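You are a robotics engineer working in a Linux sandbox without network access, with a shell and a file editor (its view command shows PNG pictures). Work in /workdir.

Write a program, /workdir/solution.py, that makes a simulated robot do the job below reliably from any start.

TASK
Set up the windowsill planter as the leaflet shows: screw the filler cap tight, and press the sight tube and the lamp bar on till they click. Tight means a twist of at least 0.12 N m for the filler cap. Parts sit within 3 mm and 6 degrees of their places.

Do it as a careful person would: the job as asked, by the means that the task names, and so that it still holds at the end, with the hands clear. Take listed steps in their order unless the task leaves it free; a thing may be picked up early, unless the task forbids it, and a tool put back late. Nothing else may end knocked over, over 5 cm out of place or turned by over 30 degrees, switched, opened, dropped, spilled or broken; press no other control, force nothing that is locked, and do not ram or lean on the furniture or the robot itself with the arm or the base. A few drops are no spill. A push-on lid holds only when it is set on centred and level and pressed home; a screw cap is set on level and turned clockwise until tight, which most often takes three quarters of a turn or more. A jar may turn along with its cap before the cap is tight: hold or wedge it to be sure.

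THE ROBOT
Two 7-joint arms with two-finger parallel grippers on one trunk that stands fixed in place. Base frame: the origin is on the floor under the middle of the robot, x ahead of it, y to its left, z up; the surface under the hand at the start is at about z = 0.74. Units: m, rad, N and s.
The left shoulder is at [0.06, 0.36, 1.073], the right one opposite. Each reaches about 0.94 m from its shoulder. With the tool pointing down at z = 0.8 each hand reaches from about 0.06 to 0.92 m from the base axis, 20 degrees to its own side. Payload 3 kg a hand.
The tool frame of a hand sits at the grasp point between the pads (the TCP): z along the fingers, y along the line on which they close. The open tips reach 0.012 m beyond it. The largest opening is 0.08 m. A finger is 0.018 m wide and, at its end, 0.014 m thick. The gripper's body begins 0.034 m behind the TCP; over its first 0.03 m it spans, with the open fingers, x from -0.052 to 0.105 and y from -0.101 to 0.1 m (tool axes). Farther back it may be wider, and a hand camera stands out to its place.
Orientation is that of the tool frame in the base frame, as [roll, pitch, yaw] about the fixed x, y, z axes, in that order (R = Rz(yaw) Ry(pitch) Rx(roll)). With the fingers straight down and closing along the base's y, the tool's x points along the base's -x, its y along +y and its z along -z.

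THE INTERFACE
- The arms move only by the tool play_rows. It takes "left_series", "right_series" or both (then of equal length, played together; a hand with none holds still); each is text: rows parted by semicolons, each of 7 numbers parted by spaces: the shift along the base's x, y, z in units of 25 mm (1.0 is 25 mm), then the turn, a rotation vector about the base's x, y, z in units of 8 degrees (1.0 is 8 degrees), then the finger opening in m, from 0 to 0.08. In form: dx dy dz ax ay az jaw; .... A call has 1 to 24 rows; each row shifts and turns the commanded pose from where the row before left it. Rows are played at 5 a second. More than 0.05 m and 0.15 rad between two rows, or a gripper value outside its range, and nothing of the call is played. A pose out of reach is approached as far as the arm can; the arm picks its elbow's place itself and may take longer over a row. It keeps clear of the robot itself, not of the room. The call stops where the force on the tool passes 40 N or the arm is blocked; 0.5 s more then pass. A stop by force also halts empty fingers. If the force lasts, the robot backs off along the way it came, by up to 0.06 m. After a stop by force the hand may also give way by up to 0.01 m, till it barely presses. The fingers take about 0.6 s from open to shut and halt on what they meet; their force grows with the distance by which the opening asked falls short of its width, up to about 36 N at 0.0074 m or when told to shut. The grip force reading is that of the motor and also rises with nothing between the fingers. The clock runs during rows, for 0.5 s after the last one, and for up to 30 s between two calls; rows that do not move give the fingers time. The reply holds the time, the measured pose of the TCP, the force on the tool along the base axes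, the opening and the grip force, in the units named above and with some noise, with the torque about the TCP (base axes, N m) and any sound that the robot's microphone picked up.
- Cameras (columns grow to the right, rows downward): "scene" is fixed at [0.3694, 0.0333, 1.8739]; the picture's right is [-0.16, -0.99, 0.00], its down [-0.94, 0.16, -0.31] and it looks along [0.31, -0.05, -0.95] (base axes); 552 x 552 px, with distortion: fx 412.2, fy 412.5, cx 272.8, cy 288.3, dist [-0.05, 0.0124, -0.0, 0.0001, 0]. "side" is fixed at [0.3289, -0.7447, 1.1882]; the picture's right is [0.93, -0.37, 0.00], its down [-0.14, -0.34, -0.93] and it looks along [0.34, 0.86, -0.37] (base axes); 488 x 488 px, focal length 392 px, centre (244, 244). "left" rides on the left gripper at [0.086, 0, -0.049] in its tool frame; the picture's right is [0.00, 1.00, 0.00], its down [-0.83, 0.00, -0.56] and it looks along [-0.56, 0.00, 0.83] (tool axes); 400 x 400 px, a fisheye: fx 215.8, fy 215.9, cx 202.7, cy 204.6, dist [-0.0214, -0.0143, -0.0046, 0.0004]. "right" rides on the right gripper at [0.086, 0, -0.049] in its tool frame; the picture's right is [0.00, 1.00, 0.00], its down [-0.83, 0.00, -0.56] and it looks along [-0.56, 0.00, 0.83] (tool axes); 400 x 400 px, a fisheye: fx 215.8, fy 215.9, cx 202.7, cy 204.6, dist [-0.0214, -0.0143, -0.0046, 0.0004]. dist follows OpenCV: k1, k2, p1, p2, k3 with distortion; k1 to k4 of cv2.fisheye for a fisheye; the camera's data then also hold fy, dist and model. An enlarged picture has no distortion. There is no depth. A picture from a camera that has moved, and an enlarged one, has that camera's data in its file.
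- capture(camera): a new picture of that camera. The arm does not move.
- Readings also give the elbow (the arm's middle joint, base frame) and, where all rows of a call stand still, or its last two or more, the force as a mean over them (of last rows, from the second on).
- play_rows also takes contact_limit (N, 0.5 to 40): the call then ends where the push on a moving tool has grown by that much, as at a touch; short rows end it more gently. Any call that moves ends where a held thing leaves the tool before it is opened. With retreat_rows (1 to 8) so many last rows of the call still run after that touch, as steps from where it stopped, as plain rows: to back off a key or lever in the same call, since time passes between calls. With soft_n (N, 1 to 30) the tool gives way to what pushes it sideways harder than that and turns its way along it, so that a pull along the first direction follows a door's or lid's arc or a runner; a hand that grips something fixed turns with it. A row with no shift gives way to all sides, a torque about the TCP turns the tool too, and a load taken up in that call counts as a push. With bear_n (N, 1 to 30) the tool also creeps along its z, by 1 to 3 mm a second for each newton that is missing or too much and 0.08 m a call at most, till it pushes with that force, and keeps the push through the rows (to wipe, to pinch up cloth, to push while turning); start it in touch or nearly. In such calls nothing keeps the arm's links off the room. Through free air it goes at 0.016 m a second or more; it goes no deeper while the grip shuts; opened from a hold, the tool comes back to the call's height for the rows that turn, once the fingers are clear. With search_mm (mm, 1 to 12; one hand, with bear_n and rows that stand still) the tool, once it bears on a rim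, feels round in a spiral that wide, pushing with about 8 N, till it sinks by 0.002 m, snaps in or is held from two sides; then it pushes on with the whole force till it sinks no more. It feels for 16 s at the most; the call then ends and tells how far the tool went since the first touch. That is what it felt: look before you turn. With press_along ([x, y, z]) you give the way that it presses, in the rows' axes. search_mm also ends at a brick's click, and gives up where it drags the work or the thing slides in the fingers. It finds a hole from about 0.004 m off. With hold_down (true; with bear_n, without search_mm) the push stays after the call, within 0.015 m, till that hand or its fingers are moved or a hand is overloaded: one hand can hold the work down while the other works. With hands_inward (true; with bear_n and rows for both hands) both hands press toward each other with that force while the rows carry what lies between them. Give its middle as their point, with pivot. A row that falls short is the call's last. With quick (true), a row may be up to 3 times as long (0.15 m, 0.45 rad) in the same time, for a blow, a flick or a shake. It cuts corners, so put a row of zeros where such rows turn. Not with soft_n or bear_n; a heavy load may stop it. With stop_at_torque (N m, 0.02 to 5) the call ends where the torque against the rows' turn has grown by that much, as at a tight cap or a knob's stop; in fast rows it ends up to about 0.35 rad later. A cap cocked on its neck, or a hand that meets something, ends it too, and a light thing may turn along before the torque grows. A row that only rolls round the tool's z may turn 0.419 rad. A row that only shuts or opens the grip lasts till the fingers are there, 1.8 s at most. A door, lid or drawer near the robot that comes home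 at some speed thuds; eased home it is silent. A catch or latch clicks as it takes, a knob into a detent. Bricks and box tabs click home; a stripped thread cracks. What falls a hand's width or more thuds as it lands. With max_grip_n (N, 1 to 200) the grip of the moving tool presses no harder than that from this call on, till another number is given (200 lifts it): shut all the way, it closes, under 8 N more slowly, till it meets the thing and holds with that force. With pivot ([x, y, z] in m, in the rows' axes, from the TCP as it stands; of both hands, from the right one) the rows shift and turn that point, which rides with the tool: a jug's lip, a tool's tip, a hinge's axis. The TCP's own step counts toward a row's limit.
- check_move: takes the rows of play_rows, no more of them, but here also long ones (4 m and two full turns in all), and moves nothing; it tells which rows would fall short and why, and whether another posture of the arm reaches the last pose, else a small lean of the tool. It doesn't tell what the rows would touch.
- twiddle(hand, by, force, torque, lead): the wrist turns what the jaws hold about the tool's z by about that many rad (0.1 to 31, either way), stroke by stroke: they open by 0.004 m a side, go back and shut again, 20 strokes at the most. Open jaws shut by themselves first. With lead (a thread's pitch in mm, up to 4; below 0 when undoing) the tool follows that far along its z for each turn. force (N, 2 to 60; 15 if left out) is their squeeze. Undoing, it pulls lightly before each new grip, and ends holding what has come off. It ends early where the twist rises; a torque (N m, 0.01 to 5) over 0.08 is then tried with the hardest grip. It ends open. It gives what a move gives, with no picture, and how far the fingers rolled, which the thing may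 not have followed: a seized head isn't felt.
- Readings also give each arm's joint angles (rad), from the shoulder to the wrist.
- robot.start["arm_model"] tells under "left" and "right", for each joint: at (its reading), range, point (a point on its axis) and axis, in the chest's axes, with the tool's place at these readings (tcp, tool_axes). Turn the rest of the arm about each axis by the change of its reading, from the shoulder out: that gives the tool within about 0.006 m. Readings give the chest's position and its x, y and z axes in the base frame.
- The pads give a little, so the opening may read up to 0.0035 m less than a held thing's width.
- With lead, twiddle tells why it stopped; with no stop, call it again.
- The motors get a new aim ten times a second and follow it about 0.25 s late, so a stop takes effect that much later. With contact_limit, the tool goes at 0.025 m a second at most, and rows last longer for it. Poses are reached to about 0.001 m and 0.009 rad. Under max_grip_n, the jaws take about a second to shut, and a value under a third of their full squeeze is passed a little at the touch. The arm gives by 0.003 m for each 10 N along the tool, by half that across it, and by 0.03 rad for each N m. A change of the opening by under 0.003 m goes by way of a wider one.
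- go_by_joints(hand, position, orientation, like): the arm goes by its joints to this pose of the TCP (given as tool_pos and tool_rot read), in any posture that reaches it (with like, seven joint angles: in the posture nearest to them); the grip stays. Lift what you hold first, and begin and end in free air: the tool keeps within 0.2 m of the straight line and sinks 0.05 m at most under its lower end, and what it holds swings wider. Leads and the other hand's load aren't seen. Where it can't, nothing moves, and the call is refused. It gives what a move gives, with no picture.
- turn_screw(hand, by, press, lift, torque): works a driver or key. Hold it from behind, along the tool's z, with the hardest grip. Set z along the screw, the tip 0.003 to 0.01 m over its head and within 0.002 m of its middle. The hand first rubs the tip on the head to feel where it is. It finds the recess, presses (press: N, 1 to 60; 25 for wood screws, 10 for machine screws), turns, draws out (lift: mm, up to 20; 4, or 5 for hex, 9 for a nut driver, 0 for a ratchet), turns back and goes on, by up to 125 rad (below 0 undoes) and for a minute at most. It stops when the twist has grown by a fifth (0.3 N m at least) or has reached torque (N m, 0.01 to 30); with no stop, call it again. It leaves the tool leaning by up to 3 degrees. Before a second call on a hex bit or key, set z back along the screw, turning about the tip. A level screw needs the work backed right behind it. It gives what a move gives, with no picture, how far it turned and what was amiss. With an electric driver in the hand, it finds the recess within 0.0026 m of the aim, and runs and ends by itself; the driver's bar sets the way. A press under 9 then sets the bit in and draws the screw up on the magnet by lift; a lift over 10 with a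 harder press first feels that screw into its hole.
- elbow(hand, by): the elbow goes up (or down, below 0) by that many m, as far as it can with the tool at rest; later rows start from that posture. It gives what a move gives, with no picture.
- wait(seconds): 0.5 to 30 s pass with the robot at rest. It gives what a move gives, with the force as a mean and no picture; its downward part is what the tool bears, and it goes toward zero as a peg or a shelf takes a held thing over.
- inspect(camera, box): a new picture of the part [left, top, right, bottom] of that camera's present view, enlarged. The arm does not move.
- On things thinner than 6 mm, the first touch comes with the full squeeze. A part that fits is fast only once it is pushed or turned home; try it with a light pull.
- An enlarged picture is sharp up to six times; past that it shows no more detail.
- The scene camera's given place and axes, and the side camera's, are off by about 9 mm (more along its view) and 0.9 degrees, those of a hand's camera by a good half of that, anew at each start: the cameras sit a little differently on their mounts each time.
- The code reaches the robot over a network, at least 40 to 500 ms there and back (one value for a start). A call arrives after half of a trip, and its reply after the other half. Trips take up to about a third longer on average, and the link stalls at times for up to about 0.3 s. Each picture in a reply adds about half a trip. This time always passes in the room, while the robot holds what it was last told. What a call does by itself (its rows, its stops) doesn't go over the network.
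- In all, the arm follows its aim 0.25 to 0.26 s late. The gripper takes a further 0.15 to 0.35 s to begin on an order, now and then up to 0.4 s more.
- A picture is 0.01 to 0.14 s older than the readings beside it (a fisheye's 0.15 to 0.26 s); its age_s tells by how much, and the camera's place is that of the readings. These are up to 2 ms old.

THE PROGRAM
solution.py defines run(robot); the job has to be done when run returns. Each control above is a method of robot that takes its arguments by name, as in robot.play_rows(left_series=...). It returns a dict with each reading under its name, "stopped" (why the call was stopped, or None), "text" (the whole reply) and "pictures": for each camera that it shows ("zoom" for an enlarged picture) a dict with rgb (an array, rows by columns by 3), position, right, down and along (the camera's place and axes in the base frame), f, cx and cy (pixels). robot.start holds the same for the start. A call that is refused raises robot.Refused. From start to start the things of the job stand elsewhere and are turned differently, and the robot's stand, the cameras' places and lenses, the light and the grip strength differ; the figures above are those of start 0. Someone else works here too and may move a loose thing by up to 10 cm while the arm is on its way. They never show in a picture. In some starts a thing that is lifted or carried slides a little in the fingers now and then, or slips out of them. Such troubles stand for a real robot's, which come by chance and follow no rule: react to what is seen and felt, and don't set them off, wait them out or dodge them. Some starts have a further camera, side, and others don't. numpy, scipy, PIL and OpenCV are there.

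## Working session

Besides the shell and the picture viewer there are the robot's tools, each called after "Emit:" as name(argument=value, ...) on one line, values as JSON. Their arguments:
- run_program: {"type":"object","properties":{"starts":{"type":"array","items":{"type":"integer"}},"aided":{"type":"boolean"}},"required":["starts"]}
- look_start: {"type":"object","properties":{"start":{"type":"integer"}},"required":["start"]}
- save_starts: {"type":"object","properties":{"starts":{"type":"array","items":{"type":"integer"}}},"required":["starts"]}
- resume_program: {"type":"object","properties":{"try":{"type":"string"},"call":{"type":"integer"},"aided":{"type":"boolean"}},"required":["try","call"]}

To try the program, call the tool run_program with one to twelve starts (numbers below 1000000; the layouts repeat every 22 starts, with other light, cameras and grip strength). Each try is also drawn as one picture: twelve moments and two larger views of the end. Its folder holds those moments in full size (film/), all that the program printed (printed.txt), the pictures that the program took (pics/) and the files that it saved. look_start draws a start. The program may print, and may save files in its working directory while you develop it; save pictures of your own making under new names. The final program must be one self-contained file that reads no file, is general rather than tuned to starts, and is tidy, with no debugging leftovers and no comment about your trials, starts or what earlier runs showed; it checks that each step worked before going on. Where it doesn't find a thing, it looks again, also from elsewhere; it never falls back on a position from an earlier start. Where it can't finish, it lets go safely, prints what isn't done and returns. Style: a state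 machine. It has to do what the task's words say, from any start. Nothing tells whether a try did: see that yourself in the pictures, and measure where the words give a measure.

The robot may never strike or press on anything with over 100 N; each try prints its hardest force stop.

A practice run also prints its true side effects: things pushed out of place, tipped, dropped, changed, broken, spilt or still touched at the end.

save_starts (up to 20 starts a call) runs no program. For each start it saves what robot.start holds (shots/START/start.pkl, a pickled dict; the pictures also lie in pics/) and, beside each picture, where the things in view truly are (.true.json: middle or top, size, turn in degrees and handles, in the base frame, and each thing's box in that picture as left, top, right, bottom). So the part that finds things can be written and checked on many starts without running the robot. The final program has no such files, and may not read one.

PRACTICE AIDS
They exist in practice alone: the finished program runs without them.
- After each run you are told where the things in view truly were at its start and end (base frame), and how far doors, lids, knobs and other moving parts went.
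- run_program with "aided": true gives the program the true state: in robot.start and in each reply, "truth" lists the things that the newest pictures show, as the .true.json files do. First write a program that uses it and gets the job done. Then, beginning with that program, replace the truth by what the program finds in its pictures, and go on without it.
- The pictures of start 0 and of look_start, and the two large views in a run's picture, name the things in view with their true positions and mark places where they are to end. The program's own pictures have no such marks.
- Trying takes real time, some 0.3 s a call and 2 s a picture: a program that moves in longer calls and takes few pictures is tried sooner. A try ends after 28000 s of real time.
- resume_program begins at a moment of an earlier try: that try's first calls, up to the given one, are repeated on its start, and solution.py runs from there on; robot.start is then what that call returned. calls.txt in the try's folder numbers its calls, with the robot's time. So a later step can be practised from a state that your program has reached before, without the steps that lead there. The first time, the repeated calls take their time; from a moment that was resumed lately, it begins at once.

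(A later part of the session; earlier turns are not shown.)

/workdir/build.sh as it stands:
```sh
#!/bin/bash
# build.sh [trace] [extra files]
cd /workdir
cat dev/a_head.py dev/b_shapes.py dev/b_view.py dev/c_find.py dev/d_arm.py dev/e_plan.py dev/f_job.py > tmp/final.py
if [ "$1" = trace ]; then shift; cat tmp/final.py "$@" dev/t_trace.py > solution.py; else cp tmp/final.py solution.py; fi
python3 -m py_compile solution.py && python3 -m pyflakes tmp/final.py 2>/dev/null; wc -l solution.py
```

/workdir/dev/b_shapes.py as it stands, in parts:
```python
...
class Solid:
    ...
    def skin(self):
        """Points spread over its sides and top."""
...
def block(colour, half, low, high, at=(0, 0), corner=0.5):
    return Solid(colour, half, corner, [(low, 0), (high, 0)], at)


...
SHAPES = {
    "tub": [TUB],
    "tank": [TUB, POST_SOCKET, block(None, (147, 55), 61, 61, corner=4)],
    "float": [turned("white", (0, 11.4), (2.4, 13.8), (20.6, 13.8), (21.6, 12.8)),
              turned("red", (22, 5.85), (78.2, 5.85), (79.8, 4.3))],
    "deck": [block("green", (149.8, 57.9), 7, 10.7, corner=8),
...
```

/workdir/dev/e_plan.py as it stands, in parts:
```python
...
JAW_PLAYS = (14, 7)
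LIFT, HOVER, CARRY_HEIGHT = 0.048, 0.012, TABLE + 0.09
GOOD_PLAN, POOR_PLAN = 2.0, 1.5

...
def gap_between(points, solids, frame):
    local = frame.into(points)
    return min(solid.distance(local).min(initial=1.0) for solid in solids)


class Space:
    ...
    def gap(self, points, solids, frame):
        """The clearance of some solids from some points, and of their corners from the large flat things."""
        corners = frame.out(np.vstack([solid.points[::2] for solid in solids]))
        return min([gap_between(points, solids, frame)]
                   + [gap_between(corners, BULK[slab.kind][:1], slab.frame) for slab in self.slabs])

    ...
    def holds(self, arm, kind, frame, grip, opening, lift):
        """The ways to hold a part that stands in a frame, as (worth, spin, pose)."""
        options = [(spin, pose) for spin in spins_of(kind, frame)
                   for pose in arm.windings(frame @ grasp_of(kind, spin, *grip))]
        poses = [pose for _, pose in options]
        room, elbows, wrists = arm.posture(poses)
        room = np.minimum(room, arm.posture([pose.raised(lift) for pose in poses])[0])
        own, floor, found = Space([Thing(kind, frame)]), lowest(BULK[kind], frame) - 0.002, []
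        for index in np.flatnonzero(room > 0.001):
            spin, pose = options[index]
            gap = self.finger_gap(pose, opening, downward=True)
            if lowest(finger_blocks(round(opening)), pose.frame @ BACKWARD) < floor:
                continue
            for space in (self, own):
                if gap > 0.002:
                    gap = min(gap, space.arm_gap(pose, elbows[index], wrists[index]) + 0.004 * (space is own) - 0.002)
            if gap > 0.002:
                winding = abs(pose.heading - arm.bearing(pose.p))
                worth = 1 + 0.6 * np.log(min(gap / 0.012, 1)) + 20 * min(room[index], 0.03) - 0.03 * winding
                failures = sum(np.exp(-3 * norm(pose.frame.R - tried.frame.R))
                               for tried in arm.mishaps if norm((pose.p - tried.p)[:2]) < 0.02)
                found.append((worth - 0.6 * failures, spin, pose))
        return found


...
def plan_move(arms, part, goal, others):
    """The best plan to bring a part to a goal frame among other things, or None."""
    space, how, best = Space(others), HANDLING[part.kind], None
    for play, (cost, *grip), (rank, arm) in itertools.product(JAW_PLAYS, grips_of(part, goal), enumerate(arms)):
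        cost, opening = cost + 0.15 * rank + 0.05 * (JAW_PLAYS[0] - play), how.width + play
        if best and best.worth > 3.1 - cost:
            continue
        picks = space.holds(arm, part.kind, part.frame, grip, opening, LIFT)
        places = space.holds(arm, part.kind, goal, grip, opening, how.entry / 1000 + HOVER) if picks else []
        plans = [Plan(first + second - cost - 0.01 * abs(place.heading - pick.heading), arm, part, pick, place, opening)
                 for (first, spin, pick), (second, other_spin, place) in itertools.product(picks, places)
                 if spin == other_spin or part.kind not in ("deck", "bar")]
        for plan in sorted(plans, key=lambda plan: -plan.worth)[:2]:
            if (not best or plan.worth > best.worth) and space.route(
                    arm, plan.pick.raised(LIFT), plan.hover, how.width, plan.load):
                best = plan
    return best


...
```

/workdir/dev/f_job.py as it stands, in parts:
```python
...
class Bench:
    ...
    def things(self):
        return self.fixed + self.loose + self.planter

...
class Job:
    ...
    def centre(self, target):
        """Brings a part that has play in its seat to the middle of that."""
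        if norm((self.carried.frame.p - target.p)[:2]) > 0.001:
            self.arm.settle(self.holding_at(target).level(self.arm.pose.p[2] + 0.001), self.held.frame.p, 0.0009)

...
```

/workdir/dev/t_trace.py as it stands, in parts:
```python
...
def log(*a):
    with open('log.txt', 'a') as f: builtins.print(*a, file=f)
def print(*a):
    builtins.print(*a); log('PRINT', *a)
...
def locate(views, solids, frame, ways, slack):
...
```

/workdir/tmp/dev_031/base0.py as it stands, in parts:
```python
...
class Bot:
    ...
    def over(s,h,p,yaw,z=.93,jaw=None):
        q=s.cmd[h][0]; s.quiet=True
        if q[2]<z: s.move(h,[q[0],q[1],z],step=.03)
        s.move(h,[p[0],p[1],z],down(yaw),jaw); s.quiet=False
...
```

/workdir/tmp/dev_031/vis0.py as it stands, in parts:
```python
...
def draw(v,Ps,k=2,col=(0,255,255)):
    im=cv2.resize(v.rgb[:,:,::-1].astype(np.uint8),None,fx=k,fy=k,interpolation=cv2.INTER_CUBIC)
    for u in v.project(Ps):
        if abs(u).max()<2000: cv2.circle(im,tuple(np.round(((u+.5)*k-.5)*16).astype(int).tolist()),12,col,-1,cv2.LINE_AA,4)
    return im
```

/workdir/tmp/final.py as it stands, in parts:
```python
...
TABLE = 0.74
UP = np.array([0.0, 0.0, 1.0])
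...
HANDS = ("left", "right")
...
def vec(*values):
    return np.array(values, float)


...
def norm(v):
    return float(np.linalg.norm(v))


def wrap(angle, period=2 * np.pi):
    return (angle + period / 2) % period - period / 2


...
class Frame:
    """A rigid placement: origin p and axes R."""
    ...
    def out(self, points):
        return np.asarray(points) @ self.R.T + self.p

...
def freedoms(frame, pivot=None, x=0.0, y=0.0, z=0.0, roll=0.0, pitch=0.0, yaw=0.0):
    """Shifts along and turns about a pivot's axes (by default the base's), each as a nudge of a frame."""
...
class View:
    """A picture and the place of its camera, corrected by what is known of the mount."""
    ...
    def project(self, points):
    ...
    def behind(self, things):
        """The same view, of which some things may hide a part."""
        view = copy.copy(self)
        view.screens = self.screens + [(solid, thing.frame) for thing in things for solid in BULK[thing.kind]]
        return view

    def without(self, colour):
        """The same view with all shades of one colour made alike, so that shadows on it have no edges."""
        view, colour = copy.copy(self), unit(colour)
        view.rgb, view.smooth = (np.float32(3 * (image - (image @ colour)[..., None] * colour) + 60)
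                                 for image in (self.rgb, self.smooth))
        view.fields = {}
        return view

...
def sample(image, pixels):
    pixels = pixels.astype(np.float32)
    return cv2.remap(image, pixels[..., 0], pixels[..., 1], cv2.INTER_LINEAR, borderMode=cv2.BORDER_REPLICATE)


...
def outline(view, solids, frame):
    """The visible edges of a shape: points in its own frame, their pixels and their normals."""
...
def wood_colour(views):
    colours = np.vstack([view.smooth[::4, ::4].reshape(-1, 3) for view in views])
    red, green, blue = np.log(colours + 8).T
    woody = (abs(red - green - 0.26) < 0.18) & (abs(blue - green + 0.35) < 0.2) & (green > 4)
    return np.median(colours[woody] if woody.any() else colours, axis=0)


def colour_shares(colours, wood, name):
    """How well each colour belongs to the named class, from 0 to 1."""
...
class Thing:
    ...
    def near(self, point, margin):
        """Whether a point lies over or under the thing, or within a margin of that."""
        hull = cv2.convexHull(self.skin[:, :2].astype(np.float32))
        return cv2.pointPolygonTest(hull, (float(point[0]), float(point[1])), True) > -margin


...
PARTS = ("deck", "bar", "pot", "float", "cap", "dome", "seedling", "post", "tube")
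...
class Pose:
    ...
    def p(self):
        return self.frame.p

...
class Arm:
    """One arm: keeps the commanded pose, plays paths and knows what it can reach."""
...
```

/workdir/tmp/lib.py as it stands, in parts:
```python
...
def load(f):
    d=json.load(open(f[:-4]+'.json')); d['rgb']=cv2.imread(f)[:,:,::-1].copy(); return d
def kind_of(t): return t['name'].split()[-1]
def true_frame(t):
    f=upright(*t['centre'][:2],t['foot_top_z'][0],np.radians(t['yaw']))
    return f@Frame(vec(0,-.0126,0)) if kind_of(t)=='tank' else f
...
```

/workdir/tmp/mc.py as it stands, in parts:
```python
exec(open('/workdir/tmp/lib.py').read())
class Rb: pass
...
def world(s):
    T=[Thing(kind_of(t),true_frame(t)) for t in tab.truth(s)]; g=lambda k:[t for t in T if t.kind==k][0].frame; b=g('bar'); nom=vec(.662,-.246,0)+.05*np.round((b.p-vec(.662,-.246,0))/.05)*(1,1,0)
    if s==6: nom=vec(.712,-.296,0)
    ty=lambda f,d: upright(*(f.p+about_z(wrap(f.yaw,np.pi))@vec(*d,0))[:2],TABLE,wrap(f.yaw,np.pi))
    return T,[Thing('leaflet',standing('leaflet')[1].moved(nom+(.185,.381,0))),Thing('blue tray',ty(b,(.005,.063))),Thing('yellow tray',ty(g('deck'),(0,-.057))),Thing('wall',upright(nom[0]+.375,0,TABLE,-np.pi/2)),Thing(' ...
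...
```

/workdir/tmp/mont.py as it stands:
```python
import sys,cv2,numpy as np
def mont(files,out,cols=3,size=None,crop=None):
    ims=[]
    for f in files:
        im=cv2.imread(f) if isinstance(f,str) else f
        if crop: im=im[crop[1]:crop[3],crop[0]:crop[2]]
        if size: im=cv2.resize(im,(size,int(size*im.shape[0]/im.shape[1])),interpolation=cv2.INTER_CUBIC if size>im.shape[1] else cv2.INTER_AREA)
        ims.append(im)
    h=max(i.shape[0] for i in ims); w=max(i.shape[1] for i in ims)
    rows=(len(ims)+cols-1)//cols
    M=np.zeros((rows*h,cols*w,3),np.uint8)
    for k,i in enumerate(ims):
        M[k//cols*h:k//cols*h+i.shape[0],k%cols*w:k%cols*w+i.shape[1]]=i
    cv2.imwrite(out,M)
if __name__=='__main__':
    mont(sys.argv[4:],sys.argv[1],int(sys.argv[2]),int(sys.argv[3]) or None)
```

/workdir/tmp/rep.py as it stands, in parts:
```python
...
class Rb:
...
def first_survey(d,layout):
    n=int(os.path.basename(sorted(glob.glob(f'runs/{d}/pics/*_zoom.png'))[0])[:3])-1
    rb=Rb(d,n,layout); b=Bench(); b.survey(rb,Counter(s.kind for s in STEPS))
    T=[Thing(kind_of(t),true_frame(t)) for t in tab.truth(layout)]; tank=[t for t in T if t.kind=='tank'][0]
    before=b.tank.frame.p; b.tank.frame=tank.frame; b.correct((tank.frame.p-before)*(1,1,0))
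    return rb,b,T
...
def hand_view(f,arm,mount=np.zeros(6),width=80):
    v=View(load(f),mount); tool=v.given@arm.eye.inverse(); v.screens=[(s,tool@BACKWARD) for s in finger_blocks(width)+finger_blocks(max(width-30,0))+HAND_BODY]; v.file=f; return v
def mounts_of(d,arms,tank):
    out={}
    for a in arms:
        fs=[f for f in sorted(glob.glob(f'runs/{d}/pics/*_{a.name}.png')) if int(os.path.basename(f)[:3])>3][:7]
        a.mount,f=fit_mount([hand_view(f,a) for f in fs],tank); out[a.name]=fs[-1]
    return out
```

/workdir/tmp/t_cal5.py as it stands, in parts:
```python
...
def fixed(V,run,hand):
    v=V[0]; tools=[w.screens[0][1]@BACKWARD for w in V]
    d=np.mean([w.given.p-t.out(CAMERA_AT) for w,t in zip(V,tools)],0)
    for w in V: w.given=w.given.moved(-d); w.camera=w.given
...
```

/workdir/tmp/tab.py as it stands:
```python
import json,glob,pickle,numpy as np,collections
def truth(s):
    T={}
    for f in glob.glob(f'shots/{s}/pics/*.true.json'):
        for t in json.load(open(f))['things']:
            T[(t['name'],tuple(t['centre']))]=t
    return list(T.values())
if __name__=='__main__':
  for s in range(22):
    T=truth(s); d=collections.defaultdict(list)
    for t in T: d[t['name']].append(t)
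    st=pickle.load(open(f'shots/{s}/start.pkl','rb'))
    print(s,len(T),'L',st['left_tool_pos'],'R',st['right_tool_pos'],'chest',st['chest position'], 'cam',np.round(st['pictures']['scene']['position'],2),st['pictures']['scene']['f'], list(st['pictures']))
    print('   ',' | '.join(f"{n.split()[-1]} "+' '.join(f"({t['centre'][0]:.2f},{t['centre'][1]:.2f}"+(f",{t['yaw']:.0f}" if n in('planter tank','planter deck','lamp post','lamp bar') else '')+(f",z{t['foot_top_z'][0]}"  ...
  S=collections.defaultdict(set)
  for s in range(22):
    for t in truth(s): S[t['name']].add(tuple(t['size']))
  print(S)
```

```bash
cd /workdir; export OMP_NUM_THREADS=1; python3 - <<'E'
import sys; sys.path.insert(0,'/workdir/tmp'); from ed import *
sub('e_plan.py','''1 + 0.6 * np.log(min(gap / 0.012, 1))''','''1 + np.log(min(gap / 0.012, 1))''')
sub('e_plan.py','''0.05 * (JAW_PLAYS[0] - play)''','''0.07 * (JAW_PLAYS[0] - play)''')
sub('e_plan.py','''GOOD_PLAN, POOR_PLAN = 2.0, 1.5''','''GOOD_PLAN, POOR_PLAN = 2.0, 1.65''')
sub('e_plan.py','''        """The clearance of some solids from some points, and of their corners from the large flat things."""
''','''        """The clearance of some solids from some points, and from the slabs, whose places are less sure."""
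''')
sub('e_plan.py','''+ [gap_between(corners,''','''+ [0.7 * gap_between(corners,''')
E
./build.sh; (timeout 540 python3 tmp/mc.py 0:4 11 13 0 16 9 > tmp/p1.txt 2>&1 &  timeout 540 python3 tmp/mc.py 0:4 14 17 20 > tmp/p2.txt 2>&1; wait); cat tmp/p1.txt tmp/p2.txt | cut -c1-220
```

```text
1981 solution.py
11 0 25s capL+0.70(1.4)[yell 1.5]
11 1 24s capL+0.70(0.3)[yell 1.6]
11 2 24s capL+0.70(1.6)[yell 1.7]
11 3 33s capL+0.70(1.5)[yell 1.5]
13 0 13s 
13 1 22s 
13 2 14s 
13 3 16s 
0 0 42s posR+0.17(2.9)> barR-0.00(3.1)>
0 1 32s posR+0.17(2.9)> barR-0.00(3.1)>
0 2 33s posR+0.17(2.9)> barR-0.00(3.1)>
0 3 57s capL-0.00(0.8) posR+0.17(2.9)> barR-0.00(3.1)>
16 0 20s potL+0.88(1.8)>
16 1 15s potL+0.88(1.8)>
16 2 15s potL+0.88(1.8)>
16 3 26s potL+0.88(0.3)>
9 0 42s posR-0.00(3.0)> seeR+0.88(1.4)
9 1 40s posR-0.00(3.0)>
9 2 38s posR-0.00(3.1)>
14 0 50s look-cap DRAG18 seeL-0.00n(2.0)>
14 1 47s look-cap DRAG18 potL+0.33n(0.7)[tank 2.0]
14 2 52s look-cap DRAG18 seeL-0.00(2.5)>
14 3 64s look-cap DRAG18 seeL-0.00n(2.2)>
17 0 73s seeL+0.33(2.8)> capL+0.17(0.4) posR+0.17(2.9)>
17 1 99s seeL+0.33(2.8)> less-cap look-cap DRAG18 posR-0.00(2.9)>
17 2 47s seeL+0.33(2.8)> capL+0.17(1.5) posR+0.17(2.9)>
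17 3 75s look-cap seeL+0.33(2.8)> DRAG18 posR+0.17(2.9)>
20 0 28s posR+0.17(2.9)>
```

```bash
cd /workdir; export OMP_NUM_THREADS=1; cat > tmp/r6.py <<'E'
__name__='x'; exec(open('/workdir/tmp/mc.py').read()); exec(open('/workdir/tmp/rep.py').read())
for s in map(int,sys.argv[1:]):
    rb,b,T=first_survey(f'031_start{s}',s%22); _,F0,_=world(s%22)
    X=[];Y=[]
    for t in b.loose:
        if t.kind in('post','bar'): continue
        u=min((u for u in T if u.kind==t.kind),key=lambda u:norm(u.frame.p-t.frame.p)); X.append([*t.frame.p[:2],1]); Y.append(u.frame.p[:2])
    A=np.linalg.lstsq(np.array(X),np.array(Y),rcond=None)[0]; fix=lambda f:vec(*f.p[:2],1)@A
    o=[]
    for t in b.fixed[:3]:
        u=[u for u in F0 if u.kind==t.kind][0]; S=SHAPES[t.kind][:1]; O=b.overhead
        col=np.median(sample(O.smooth,O.project(t.frame.out(S[0].skin()))[None])[0],axis=0)
        fr,su=locate([O.without(col)],S,t.frame,freedoms(t.frame,x=.01,y=.01,yaw=.03),freedoms(t.frame,x=.02,y=.02,yaw=.04))
        o.append('%s %3.0f,%3.0f -> %3.0f,%3.0f (%.2f)'%(t.kind[:4],*1000*(fix(t.frame)-u.frame.p[:2]),*1000*(fix(fr)-u.frame.p[:2]),su))
    print(s,'res %.1f'%(1000*np.std(np.array(X)@A-Y)),' | '.join(o),flush=True)
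E
(timeout 300 python3 tmp/r6.py 110 111 112 113 114 115 > tmp/p1.txt 2>&1 & timeout 300 python3 tmp/r6.py 116 117 118 119 120 121 > tmp/p2.txt 2>&1; wait); cat tmp/p1.txt tmp/p2.txt
```

```text
110 res 0.9 leaf   3, -0 ->   4,  8 (0.61) | yell   4,  6 ->   4,  0 (0.88) | blue   1, -5 ->  -1, -6 (0.50)
111 res 0.7 leaf  -1,  2 ->  -1,  1 (0.50) | yell   4,  2 ->   2,  2 (0.88) | blue   2, -2 ->   0, -2 (0.98)
112 res 0.9 leaf  -3,  1 ->  -4,  2 (0.58) | yell   1,  2 ->   2,  1 (0.88) | blue   2, -3 ->   2, -1 (0.52)
113 res 1.0 leaf   9, 10 ->   9, 10 (0.52) | yell   5, -4 ->  -1, -5 (0.83) | blue   6,  6 ->   4,  3 (0.62)
114 res 0.7 leaf   7, -5 ->   5, -2 (0.69) | yell   2,  5 ->  -0,  2 (0.91) | blue   1,  2 ->   2,  2 (0.79)
115 res 0.9 leaf  -2,  3 ->  -4,  4 (0.54) | yell   3,  5 ->   1,  4 (0.98) | blue  -0, -1 ->  -0, -1 (0.91)
116 res 0.8 leaf  12, 14 ->  11, 11 (0.46) | yell   2,  5 ->   3, -2 (0.95) | blue   3,  0 ->   1, -0 (0.97)
117 res 0.8 leaf   5,  2 ->   5,  2 (0.61) | yell   3,  3 ->   3,  2 (0.53) | blue   4,  1 ->  -1,  3 (0.50)
118 res 0.8 leaf  17, 11 ->   8,  9 (0.53) | yell   3,  5 ->   3, -1 (0.84) | blue   0, -1 ->   0, -1 (0.94)
119 res 0.7 leaf   7,  0 ->   5,  3 (0.64) | yell  -0,  2 ->   0,  0 (0.60) | blue   1, -0 ->   1, -3 (0.77)
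120 res 0.8 leaf   6,  2 ->  -2,  1 (0.59) | yell   0,  2 ->  -0, -0 (0.95) | blue   1, -1 ->   0, -3 (0.92)
121 res 0.8 leaf   7,  1 ->   3, -1 (0.48) | yell  -3,  1 ->   3, -1 (0.67) | blue   1,  1 ->   3,  1 (0.54)
```

```bash
cd /workdir; export OMP_NUM_THREADS=1; cat > tmp/r7.py <<'E'
__name__='x'; exec(open('/workdir/tmp/mc.py').read()); exec(open('/workdir/tmp/rep.py').read())
import types
D={}
for s in range(110,122):
    rb,b,T=first_survey(f'031_start{s}',s%22); _,F0,_=world(s%22)
    X=[];Y=[]
    for t in b.loose:
        if t.kind in('post','bar'): continue
        u=min((u for u in T if u.kind==t.kind),key=lambda u:norm(u.frame.p-t.frame.p)); X.append([*t.frame.p[:2],1]); Y.append(u.frame.p[:2])
    A=np.linalg.lstsq(np.array(X),np.array(Y),rcond=None)[0]; O=b.overhead
    D[s]=dict(A=A,wood=O.wood,pic=dict(rgb=O.rgb.astype(np.uint8),position=O.camera.p,right=(0,-1,0),down=(-1,0,0),along=-UP,f=O.focal[0],cx=O.centre[0]+.5,cy=O.centre[1]+.5),things=[(t.kind,t.frame.p,t.frame.R) for t in b.things],true={u.kind:u.frame.p for u in F0})
pickle.dump(D,open('tmp/over.pkl','wb'))
ims=[]
for s in (113,116,118,112):
    v=View(D[s]['pic']); k,p,R=D[s]['things'][0]; f=Frame(p,R); c=v.project(f.p).astype(int); im=draw(v,[(SHAPES[k][:1],f)],2); ims.append(im[max(2*c[1]-330,0):2*c[1]+70,2*c[0]-380:2*c[0]+380]); print(v.camera.p)
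mont(ims,'tmp/v1.png',2)
E
timeout 400 python3 tmp/r7.py
```

```text
[ 0.38 -0.13  1.86]
[ 0.49 -0.16  1.87]
[ 0.41 -0.06  1.84]
[0.8  0.13 1.87]
```

View /workdir/tmp/v1.png

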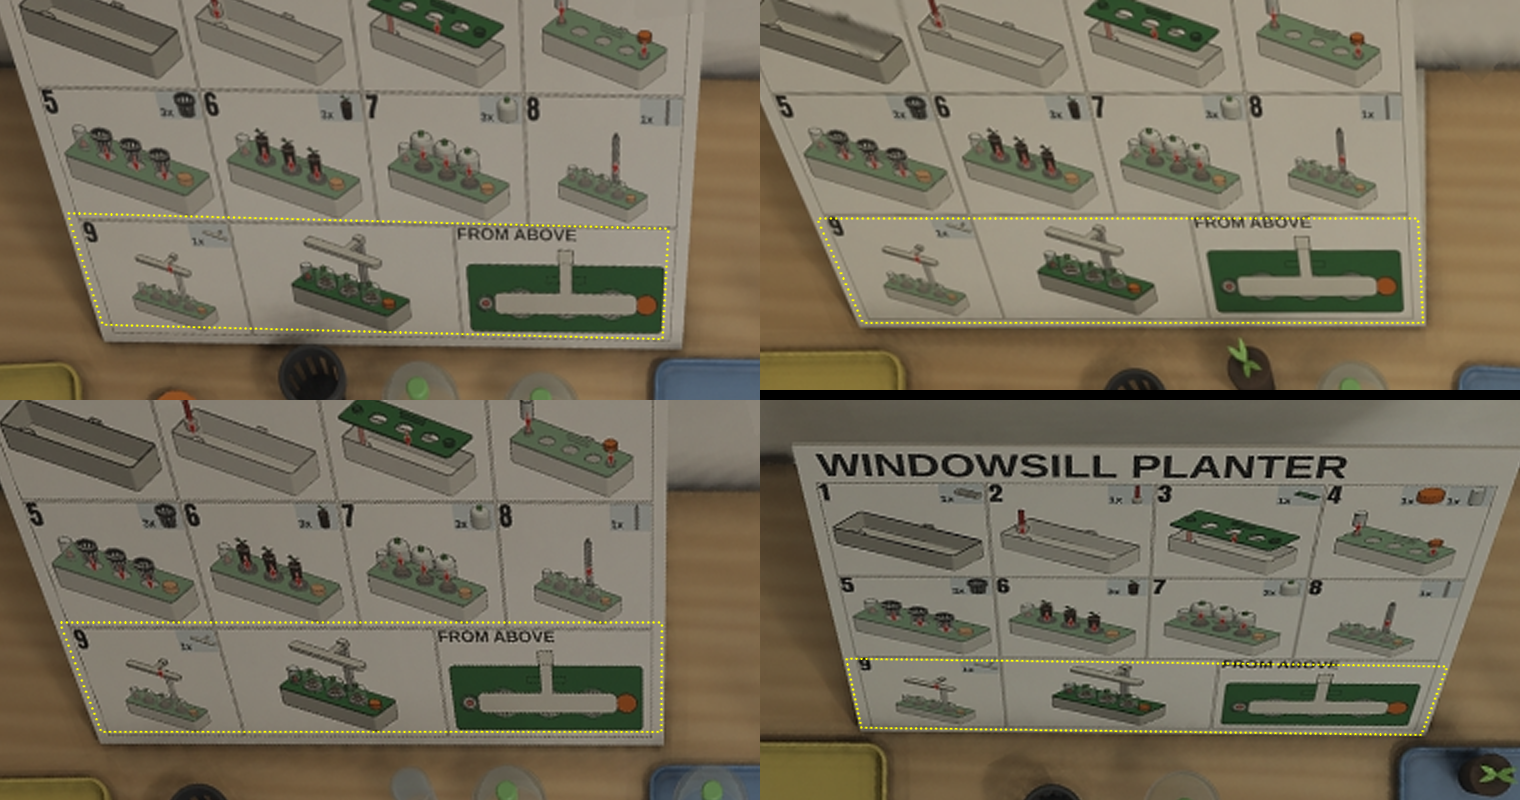

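```bash
cd /workdir; export OMP_NUM_THREADS=1; cat > tmp/r8.py <<'E'
exec(open('/workdir/tmp/lib.py').read())
D=pickle.load(open('tmp/over.pkl','rb')); ims=[]; W=float(sys.argv[1])
for s,d in D.items():
    v=View(d['pic']); m=View({**d['pic'],'rgb':np.dstack([40+100*colour_shares(v.smooth,d['wood'],'wood')]*3)}); fix=lambda f:vec(*f.p[:2],1)@d['A']; o=[]; it=[]
    for k,p,R in d['things'][:3]:
        f=Frame(p,R); S=SHAPES[k][:1] if k!='leaflet' else [block('white',(W,44),-1,0,(0,44))]
        fr,su=locate([m],S,f,freedoms(f,x=.01,y=.01,yaw=.03),freedoms(f,x=.02,y=.02,yaw=.04)); it.append((S,fr))
        o.append('%s %3.0f,%3.0f -> %3.0f,%3.0f %4.1f (%.2f)'%(k[:4],*1000*(fix(f)-d['true'][k][:2]),*1000*(fix(fr)-d['true'][k][:2]),np.degrees(wrap(fr.yaw,np.pi/2)),su))
    print(s,' | '.join(o))
    if s in(113,116,118,121):
        c=v.project(it[0][1].p).astype(int)
        for w in (v,m): ims.append(draw(w,it,2)[max(2*c[1]-150,0):2*c[1]+90,2*c[0]-380:2*c[0]+380])
mont(ims,'tmp/v1.png',2)
E
timeout 400 python3 tmp/r8.py 215
```

```text
110 leaf   3, -0 ->  -1,  0  0.9 (0.52) | yell   4,  6 ->   0,  1  1.0 (0.52) | blue   1, -5 ->   4, -7  0.3 (0.42)
111 leaf  -1,  2 ->  -4,  3 -0.7 (0.48) | yell   4,  2 ->   5,  1 -0.5 (0.51) | blue   2, -2 ->   1,  2 -0.7 (0.48)
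112 leaf  -3,  1 ->  -4,  3 -0.5 (0.49) | yell   1,  2 ->   4,  0 -0.4 (0.47) | blue   2, -3 ->   3, -6 -0.1 (0.46)
113 leaf   9, 10 ->  -1,  4 -0.8 (0.45) | yell   5, -4 ->   6, -5  2.8 (0.48) | blue   6,  6 ->   5,  5 -0.7 (0.47)
114 leaf   7, -5 ->  -2, -6  0.7 (0.48) | yell   2,  5 ->   0, -1  1.0 (0.70) | blue   1,  2 ->   0,  0  1.2 (0.75)
115 leaf  -2,  3 ->  -4, -0  0.9 (0.51) | yell   3,  5 ->  -2, -2  1.0 (0.50) | blue  -0, -1 ->  -2, -3 -0.5 (0.49)
116 leaf  12, 14 ->   8, 12 -0.0 (0.49) | yell   2,  5 ->   2,  2  0.9 (0.48) | blue   3,  0 ->  -1,  2 -3.6 (0.50)
117 leaf   5,  2 ->   4, -2 -0.4 (0.48) | yell   3,  3 ->   1, -2 -0.8 (0.67) | blue   4,  1 ->   0,  1 -1.0 (0.56)
118 leaf  17, 11 ->   7, 14 -0.2 (0.49) | yell   3,  5 ->   1, -2  1.1 (0.52) | blue   0, -1 ->  -2,  1  0.1 (0.50)
119 leaf   7,  0 ->  -2, -4  0.8 (0.48) | yell  -0,  2 ->   3, -1  0.9 (0.69) | blue   1, -0 ->  -0, -1  0.6 (0.70)
120 leaf   6,  2 ->  -3,  5  0.3 (0.48) | yell   0,  2 ->   0, -1  0.1 (0.85) | blue   1, -1 ->  -1,  0  0.1 (0.50)
121 leaf   7,  1 ->  -1,  6 -0.0 (0.48) | yell  -3,  1 ->   3, -1 -0.1 (0.65) | blue   1,  1 ->   1, -3 -0.3 (0.61)
```

View /workdir/tmp/v1.png

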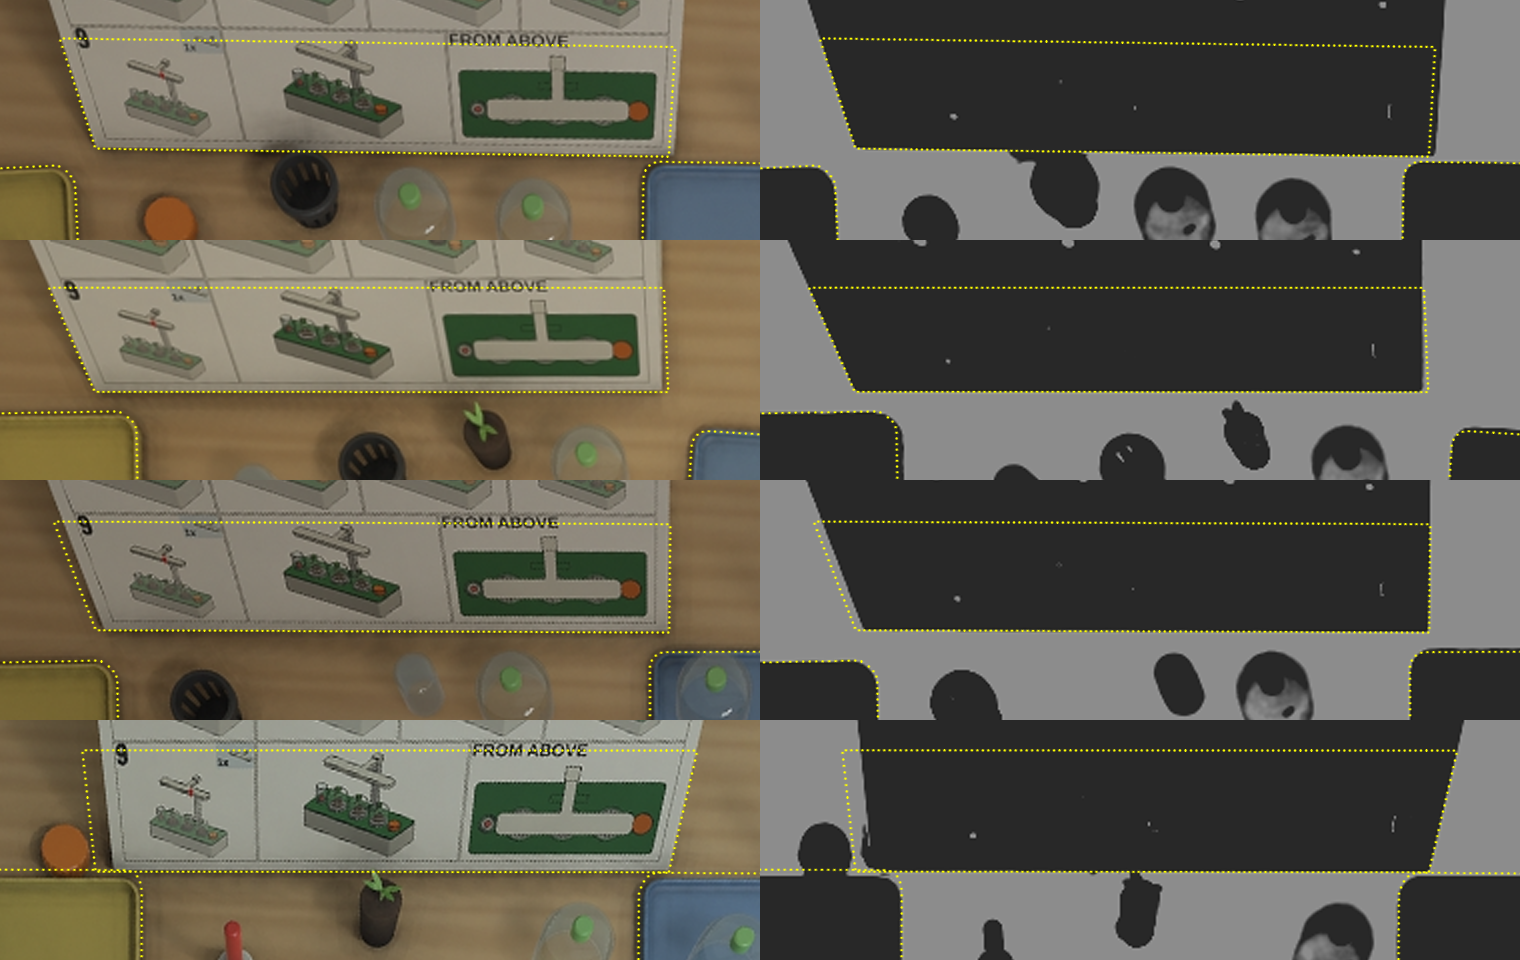

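```bash
cd /workdir; export OMP_NUM_THREADS=1; cat > tmp/r2.py <<'E'
exec(open('/workdir/tmp/rep.py').read())
ims=[]; D=pickle.load(open('tmp/over.pkl','rb'))
for s in map(int,sys.argv[1:]):
    d=f'031_start{s}'; TH=[Thing(k,Frame(p,R)) for k,p,R in D[s]['things']]; tank=[t for t in TH if t.kind=='tank'][0]; rb=Rb(d,0,s%22); arms=[Arm(rb,h) for h in HANDS]; last=mounts_of(d,arms,tank.frame); R={t.kind:[] for t in TH[:3]}
    for a in arms:
        fs=sorted(glob.glob(f'runs/{d}/pics/*_{a.name}.png')); wood=wood_colour([View(load(f)) for f in fs[1:8]])
        for f in fs:
            if f<=last[a.name]: continue
            v=hand_view(f,a,a.mount,50).behind([tank]); m=copy.copy(v); m.rgb=m.smooth=np.dstack([40+100*colour_shares(v.smooth,wood,'wood')]*3).astype(np.float32); m.fields={}
            for t in TH[:3]:
                S=SHAPES[t.kind][:1]; n=len(outline(v,S,t.frame)[0])
                if n<60 or not t.near(v.camera.out((0,0,.2)),.06): continue
                fr,su=locate([m],S,t.frame,freedoms(t.frame,x=.01,y=.01,yaw=.015),freedoms(t.frame,x=.018,y=.018))
                R[t.kind].append('%s:%.0f,%.0f(%.1f)'%(os.path.basename(f)[:3],*1000*(fr.p-t.frame.p)[:2],su))
                if '128_left' in f and s==121: ims.append(draw(m if ims else v,[(S,fr)]))
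    for k in R: print(s,k[:4],' '.join(R[k]))
if ims: mont(ims,'tmp/v1.png',2)
E
(timeout 400 python3 tmp/r2.py 121 110 113 > tmp/p1.txt 2>&1 & timeout 400 python3 tmp/r2.py 118 116 119 > tmp/p2.txt 2>&1; wait); cat tmp/p1.txt tmp/p2.txt
```

```text
121 leaf 
121 yell 090:5,5(0.8) 093:0,6(0.8) 128:7,3(0.7)
121 blue 055:2,-3(0.5) 145:2,-3(0.5) 156:2,-3(0.5) 167:2,-3(0.5) 178:2,-4(0.5) 189:2,-4(0.5) 200:2,-3(0.5) 211:2,-3(0.5)
110 leaf 
110 yell 086:2,-8(0.9) 088:-3,-7(0.7) 270:-0,-8(0.6) 337:3,-9(0.8)
110 blue 423:-9,9(0.7) 445:-9,10(0.6) 054:-8,5(0.5) 475:-8,5(0.5) 485:-8,4(0.5) 495:-8,5(0.5) 505:-9,4(0.5) 515:-8,5(0.5) 525:-8,5(0.5) 535:-8,5(0.5)
113 leaf 
113 yell 085:-7,-3(0.8) 087:-12,-4(0.7) 262:-10,-5(0.7) 283:-10,-5(0.8)
113 blue 344:-4,5(0.7) 364:-3,4(0.8) 054:-0,-0(0.6) 449:-0,-1(0.5) 474:-2,1(0.8) 476:-2,2(0.8)
118 leaf 
118 yell 057:-1,-5(0.9) 085:-0,-4(0.8) 088:-4,-3(0.9) 108:-2,-6(0.9) 296:-3,-3(0.7)
118 blue 119:-1,2(0.3) 053:2,0(0.5) 360:2,0(0.5) 380:2,0(0.6) 433:2,-0(0.6) 504:2,0(0.5) 506:3,-1(0.7)
116 leaf 
116 yell 058:2,-6(0.7) 086:5,-5(0.9) 089:-2,-4(0.9) 112:3,-6(0.8)
116 blue 053:-2,-2(0.5) 389:-1,3(0.7) 411:-3,2(0.7) 434:-5,0(0.8) 455:-3,-2(0.5) 480:-2,2(0.5) 482:-2,1(0.8)
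119 leaf 318:-8,3(0.6)
119 yell 090:8,4(0.8) 093:2,5(1.0) 108:4,3(0.8) 111:7,4(0.7) 113:3,3(1.0) 339:5,3(0.8)
119 blue 057:-3,-8(0.5) 105:-3,-4(0.5) 401:-4,-8(0.5) 423:-3,-4(0.7) 446:-5,-5(1.0) 465:-4,-4(0.8) 489:-5,-5(0.8) 544:-3,-7(0.7) 546:-7,-7(0.5)
```

View /workdir/tmp/v1.png

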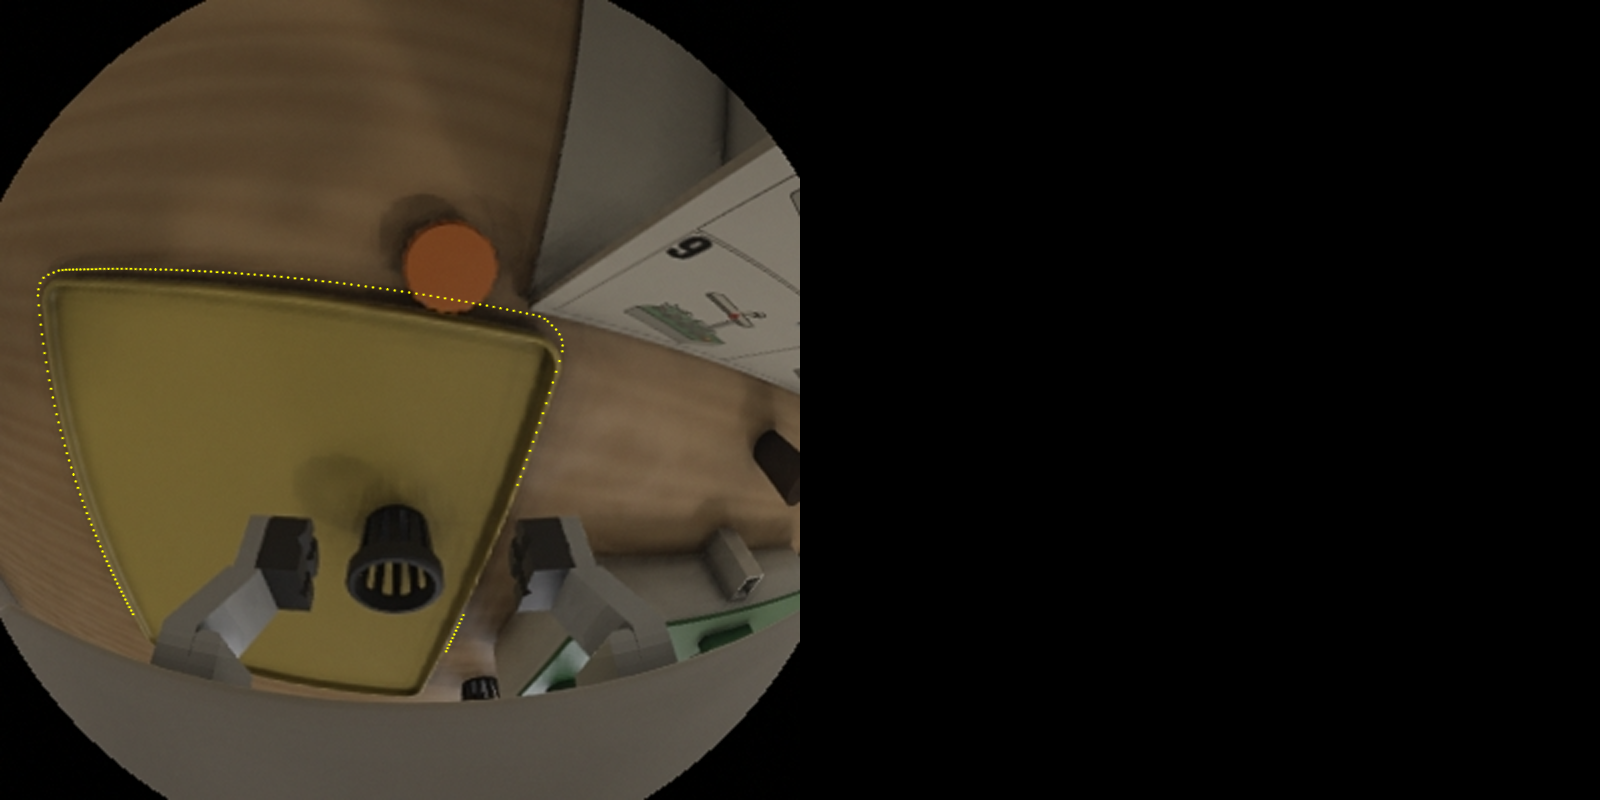

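```bash
cd /workdir; export OMP_NUM_THREADS=1; cat > tmp/r8.py <<'E'
exec(open('/workdir/tmp/lib.py').read())
D=pickle.load(open('tmp/over.pkl','rb')); ims=[]; W=float(sys.argv[1])
for s,d in D.items():
    v=View(d['pic']); m=View({**d['pic'],'rgb':np.dstack([40+100*colour_shares(v.rgb,d['wood'],'wood')]*3)}); o=[]; it=[]
    T=[Thing(kind_of(t),true_frame(t)) for t in tab.truth(s%22)]; L=[Thing(k,Frame(p,R)) for k,p,R in d['things'] if k in PARTS and k not in('post','bar','deck')]
    for k,p,R in d['things'][:3]:
        f=Frame(p,R); S=SHAPES[k][:1] if k!='leaflet' else [block('white',(W,44),-1,0,(0,44))]
        eye=v.camera.p; ray=np.array([[*f.R.T@(eye-f.p)*.02,0,0,0]])
        ways=np.vstack([freedoms(f,x=.015,y=.015,yaw=.025),ray])
        fr,su=locate([m],S,f,ways,ways); it.append((S,fr)); E=[]
        for t in L:
            if Thing(k,f).near(t.frame.p,.07):
                u=min((u for u in T if u.kind==t.kind),key=lambda u:norm(u.frame.p-t.frame.p)); spot=eye+(t.frame.p-eye)*(fr.p[2]-eye[2])/(TABLE-eye[2]); E.append(1000*(fr.p+u.frame.p-spot-d['true'][k])[:2])
        o.append('%s z%4.0f %3.0f,%3.0f +-%.1f n%d (%.2f)'%(k[:4],1000*(fr.p[2]-TABLE),*np.mean(E or [[0,0]],0),np.std(E or [[0,0]],0).max(),len(E),su))
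    print(s,'sc %4.0f %4.0f'%tuple(1130*(1-np.diag(d['A']))),' | '.join(o))
    if s in(113,116,118,121):
        c=v.project(it[0][1].p).astype(int)
        for w in (v,): ims.append(draw(w,it,2)[max(2*c[1]-150,0):2*c[1]+90,2*c[0]-380:2*c[0]+380])
mont(ims,'tmp/v1.png',2)
E
timeout 400 python3 tmp/r8.py 213
```

```text
110 sc    9   11 leaf z  15  -0,  1 +-2.1 n2 (0.54) | yell z   9   1,  1 +-0.7 n2 (0.92) | blue z  40   4, -1 +-4.1 n4 (0.71)
111 sc    1    3 leaf z  -7  -3, -1 +-0.9 n2 (0.59) | yell z  17   3, -2 +-2.3 n3 (0.84) | blue z  23   1,  1 +-3.3 n4 (0.71)
112 sc    9    7 leaf z  -4  -3,  1 +-2.3 n3 (0.52) | yell z  19   1, -2 +-1.1 n2 (0.81) | blue z  38   1, -0 +-3.1 n3 (0.73)
113 sc   24   31 leaf z  21  -0,  2 +-0.8 n2 (0.48) | yell z  36   2, -1 +-0.6 n3 (0.76) | blue z  35  -3, -1 +-1.1 n2 (0.87)
114 sc  -14  -12 leaf z -23   1, -2 +-0.0 n1 (0.57) | yell z  -0  -1,  2 +-1.6 n5 (0.85) | blue z  -3  -0,  1 +-2.4 n4 (0.86)
115 sc    8   10 leaf z  10   0,  0 +-0.0 n0 (0.50) | yell z  28   0,  0 +-1.8 n4 (0.93) | blue z  15   0,  0 +-1.4 n4 (0.96)
116 sc    1    7 leaf z   1   7, 15 +-0.0 n1 (0.55) | yell z  17  -0, -0 +-0.4 n2 (0.82) | blue z  12   1, -0 +-1.0 n2 (0.95)
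117 sc   -8   -3 leaf z -15   4,  1 +-2.7 n3 (0.53) | yell z  11   1, -3 +-2.3 n5 (0.93) | blue z   5  -1,  1 +-2.3 n4 (0.69)
118 sc   -0   -1 leaf z  -7   8, 12 +-0.6 n2 (0.54) | yell z  11  -0, -0 +-0.8 n3 (0.95) | blue z  13   3, -1 +-1.2 n2 (0.77)
119 sc  -10  -15 leaf z -19  -2,  2 +-3.1 n2 (0.55) | yell z  -5  -0,  0 +-0.8 n2 (0.95) | blue z  -0   2, -3 +-1.5 n4 (0.70)
120 sc   -2   -7 leaf z -12  -1, -0 +-0.8 n2 (0.55) | yell z   1   0, -0 +-0.6 n3 (0.85) | blue z   6   1, -2 +-1.2 n4 (0.71)
121 sc  -19  -17 leaf z -24   0, -1 +-1.7 n2 (0.52) | yell z -13   1,  1 +-0.7 n3 (0.71) | blue z   9   3, -1 +-3.0 n5 (0.75)
```

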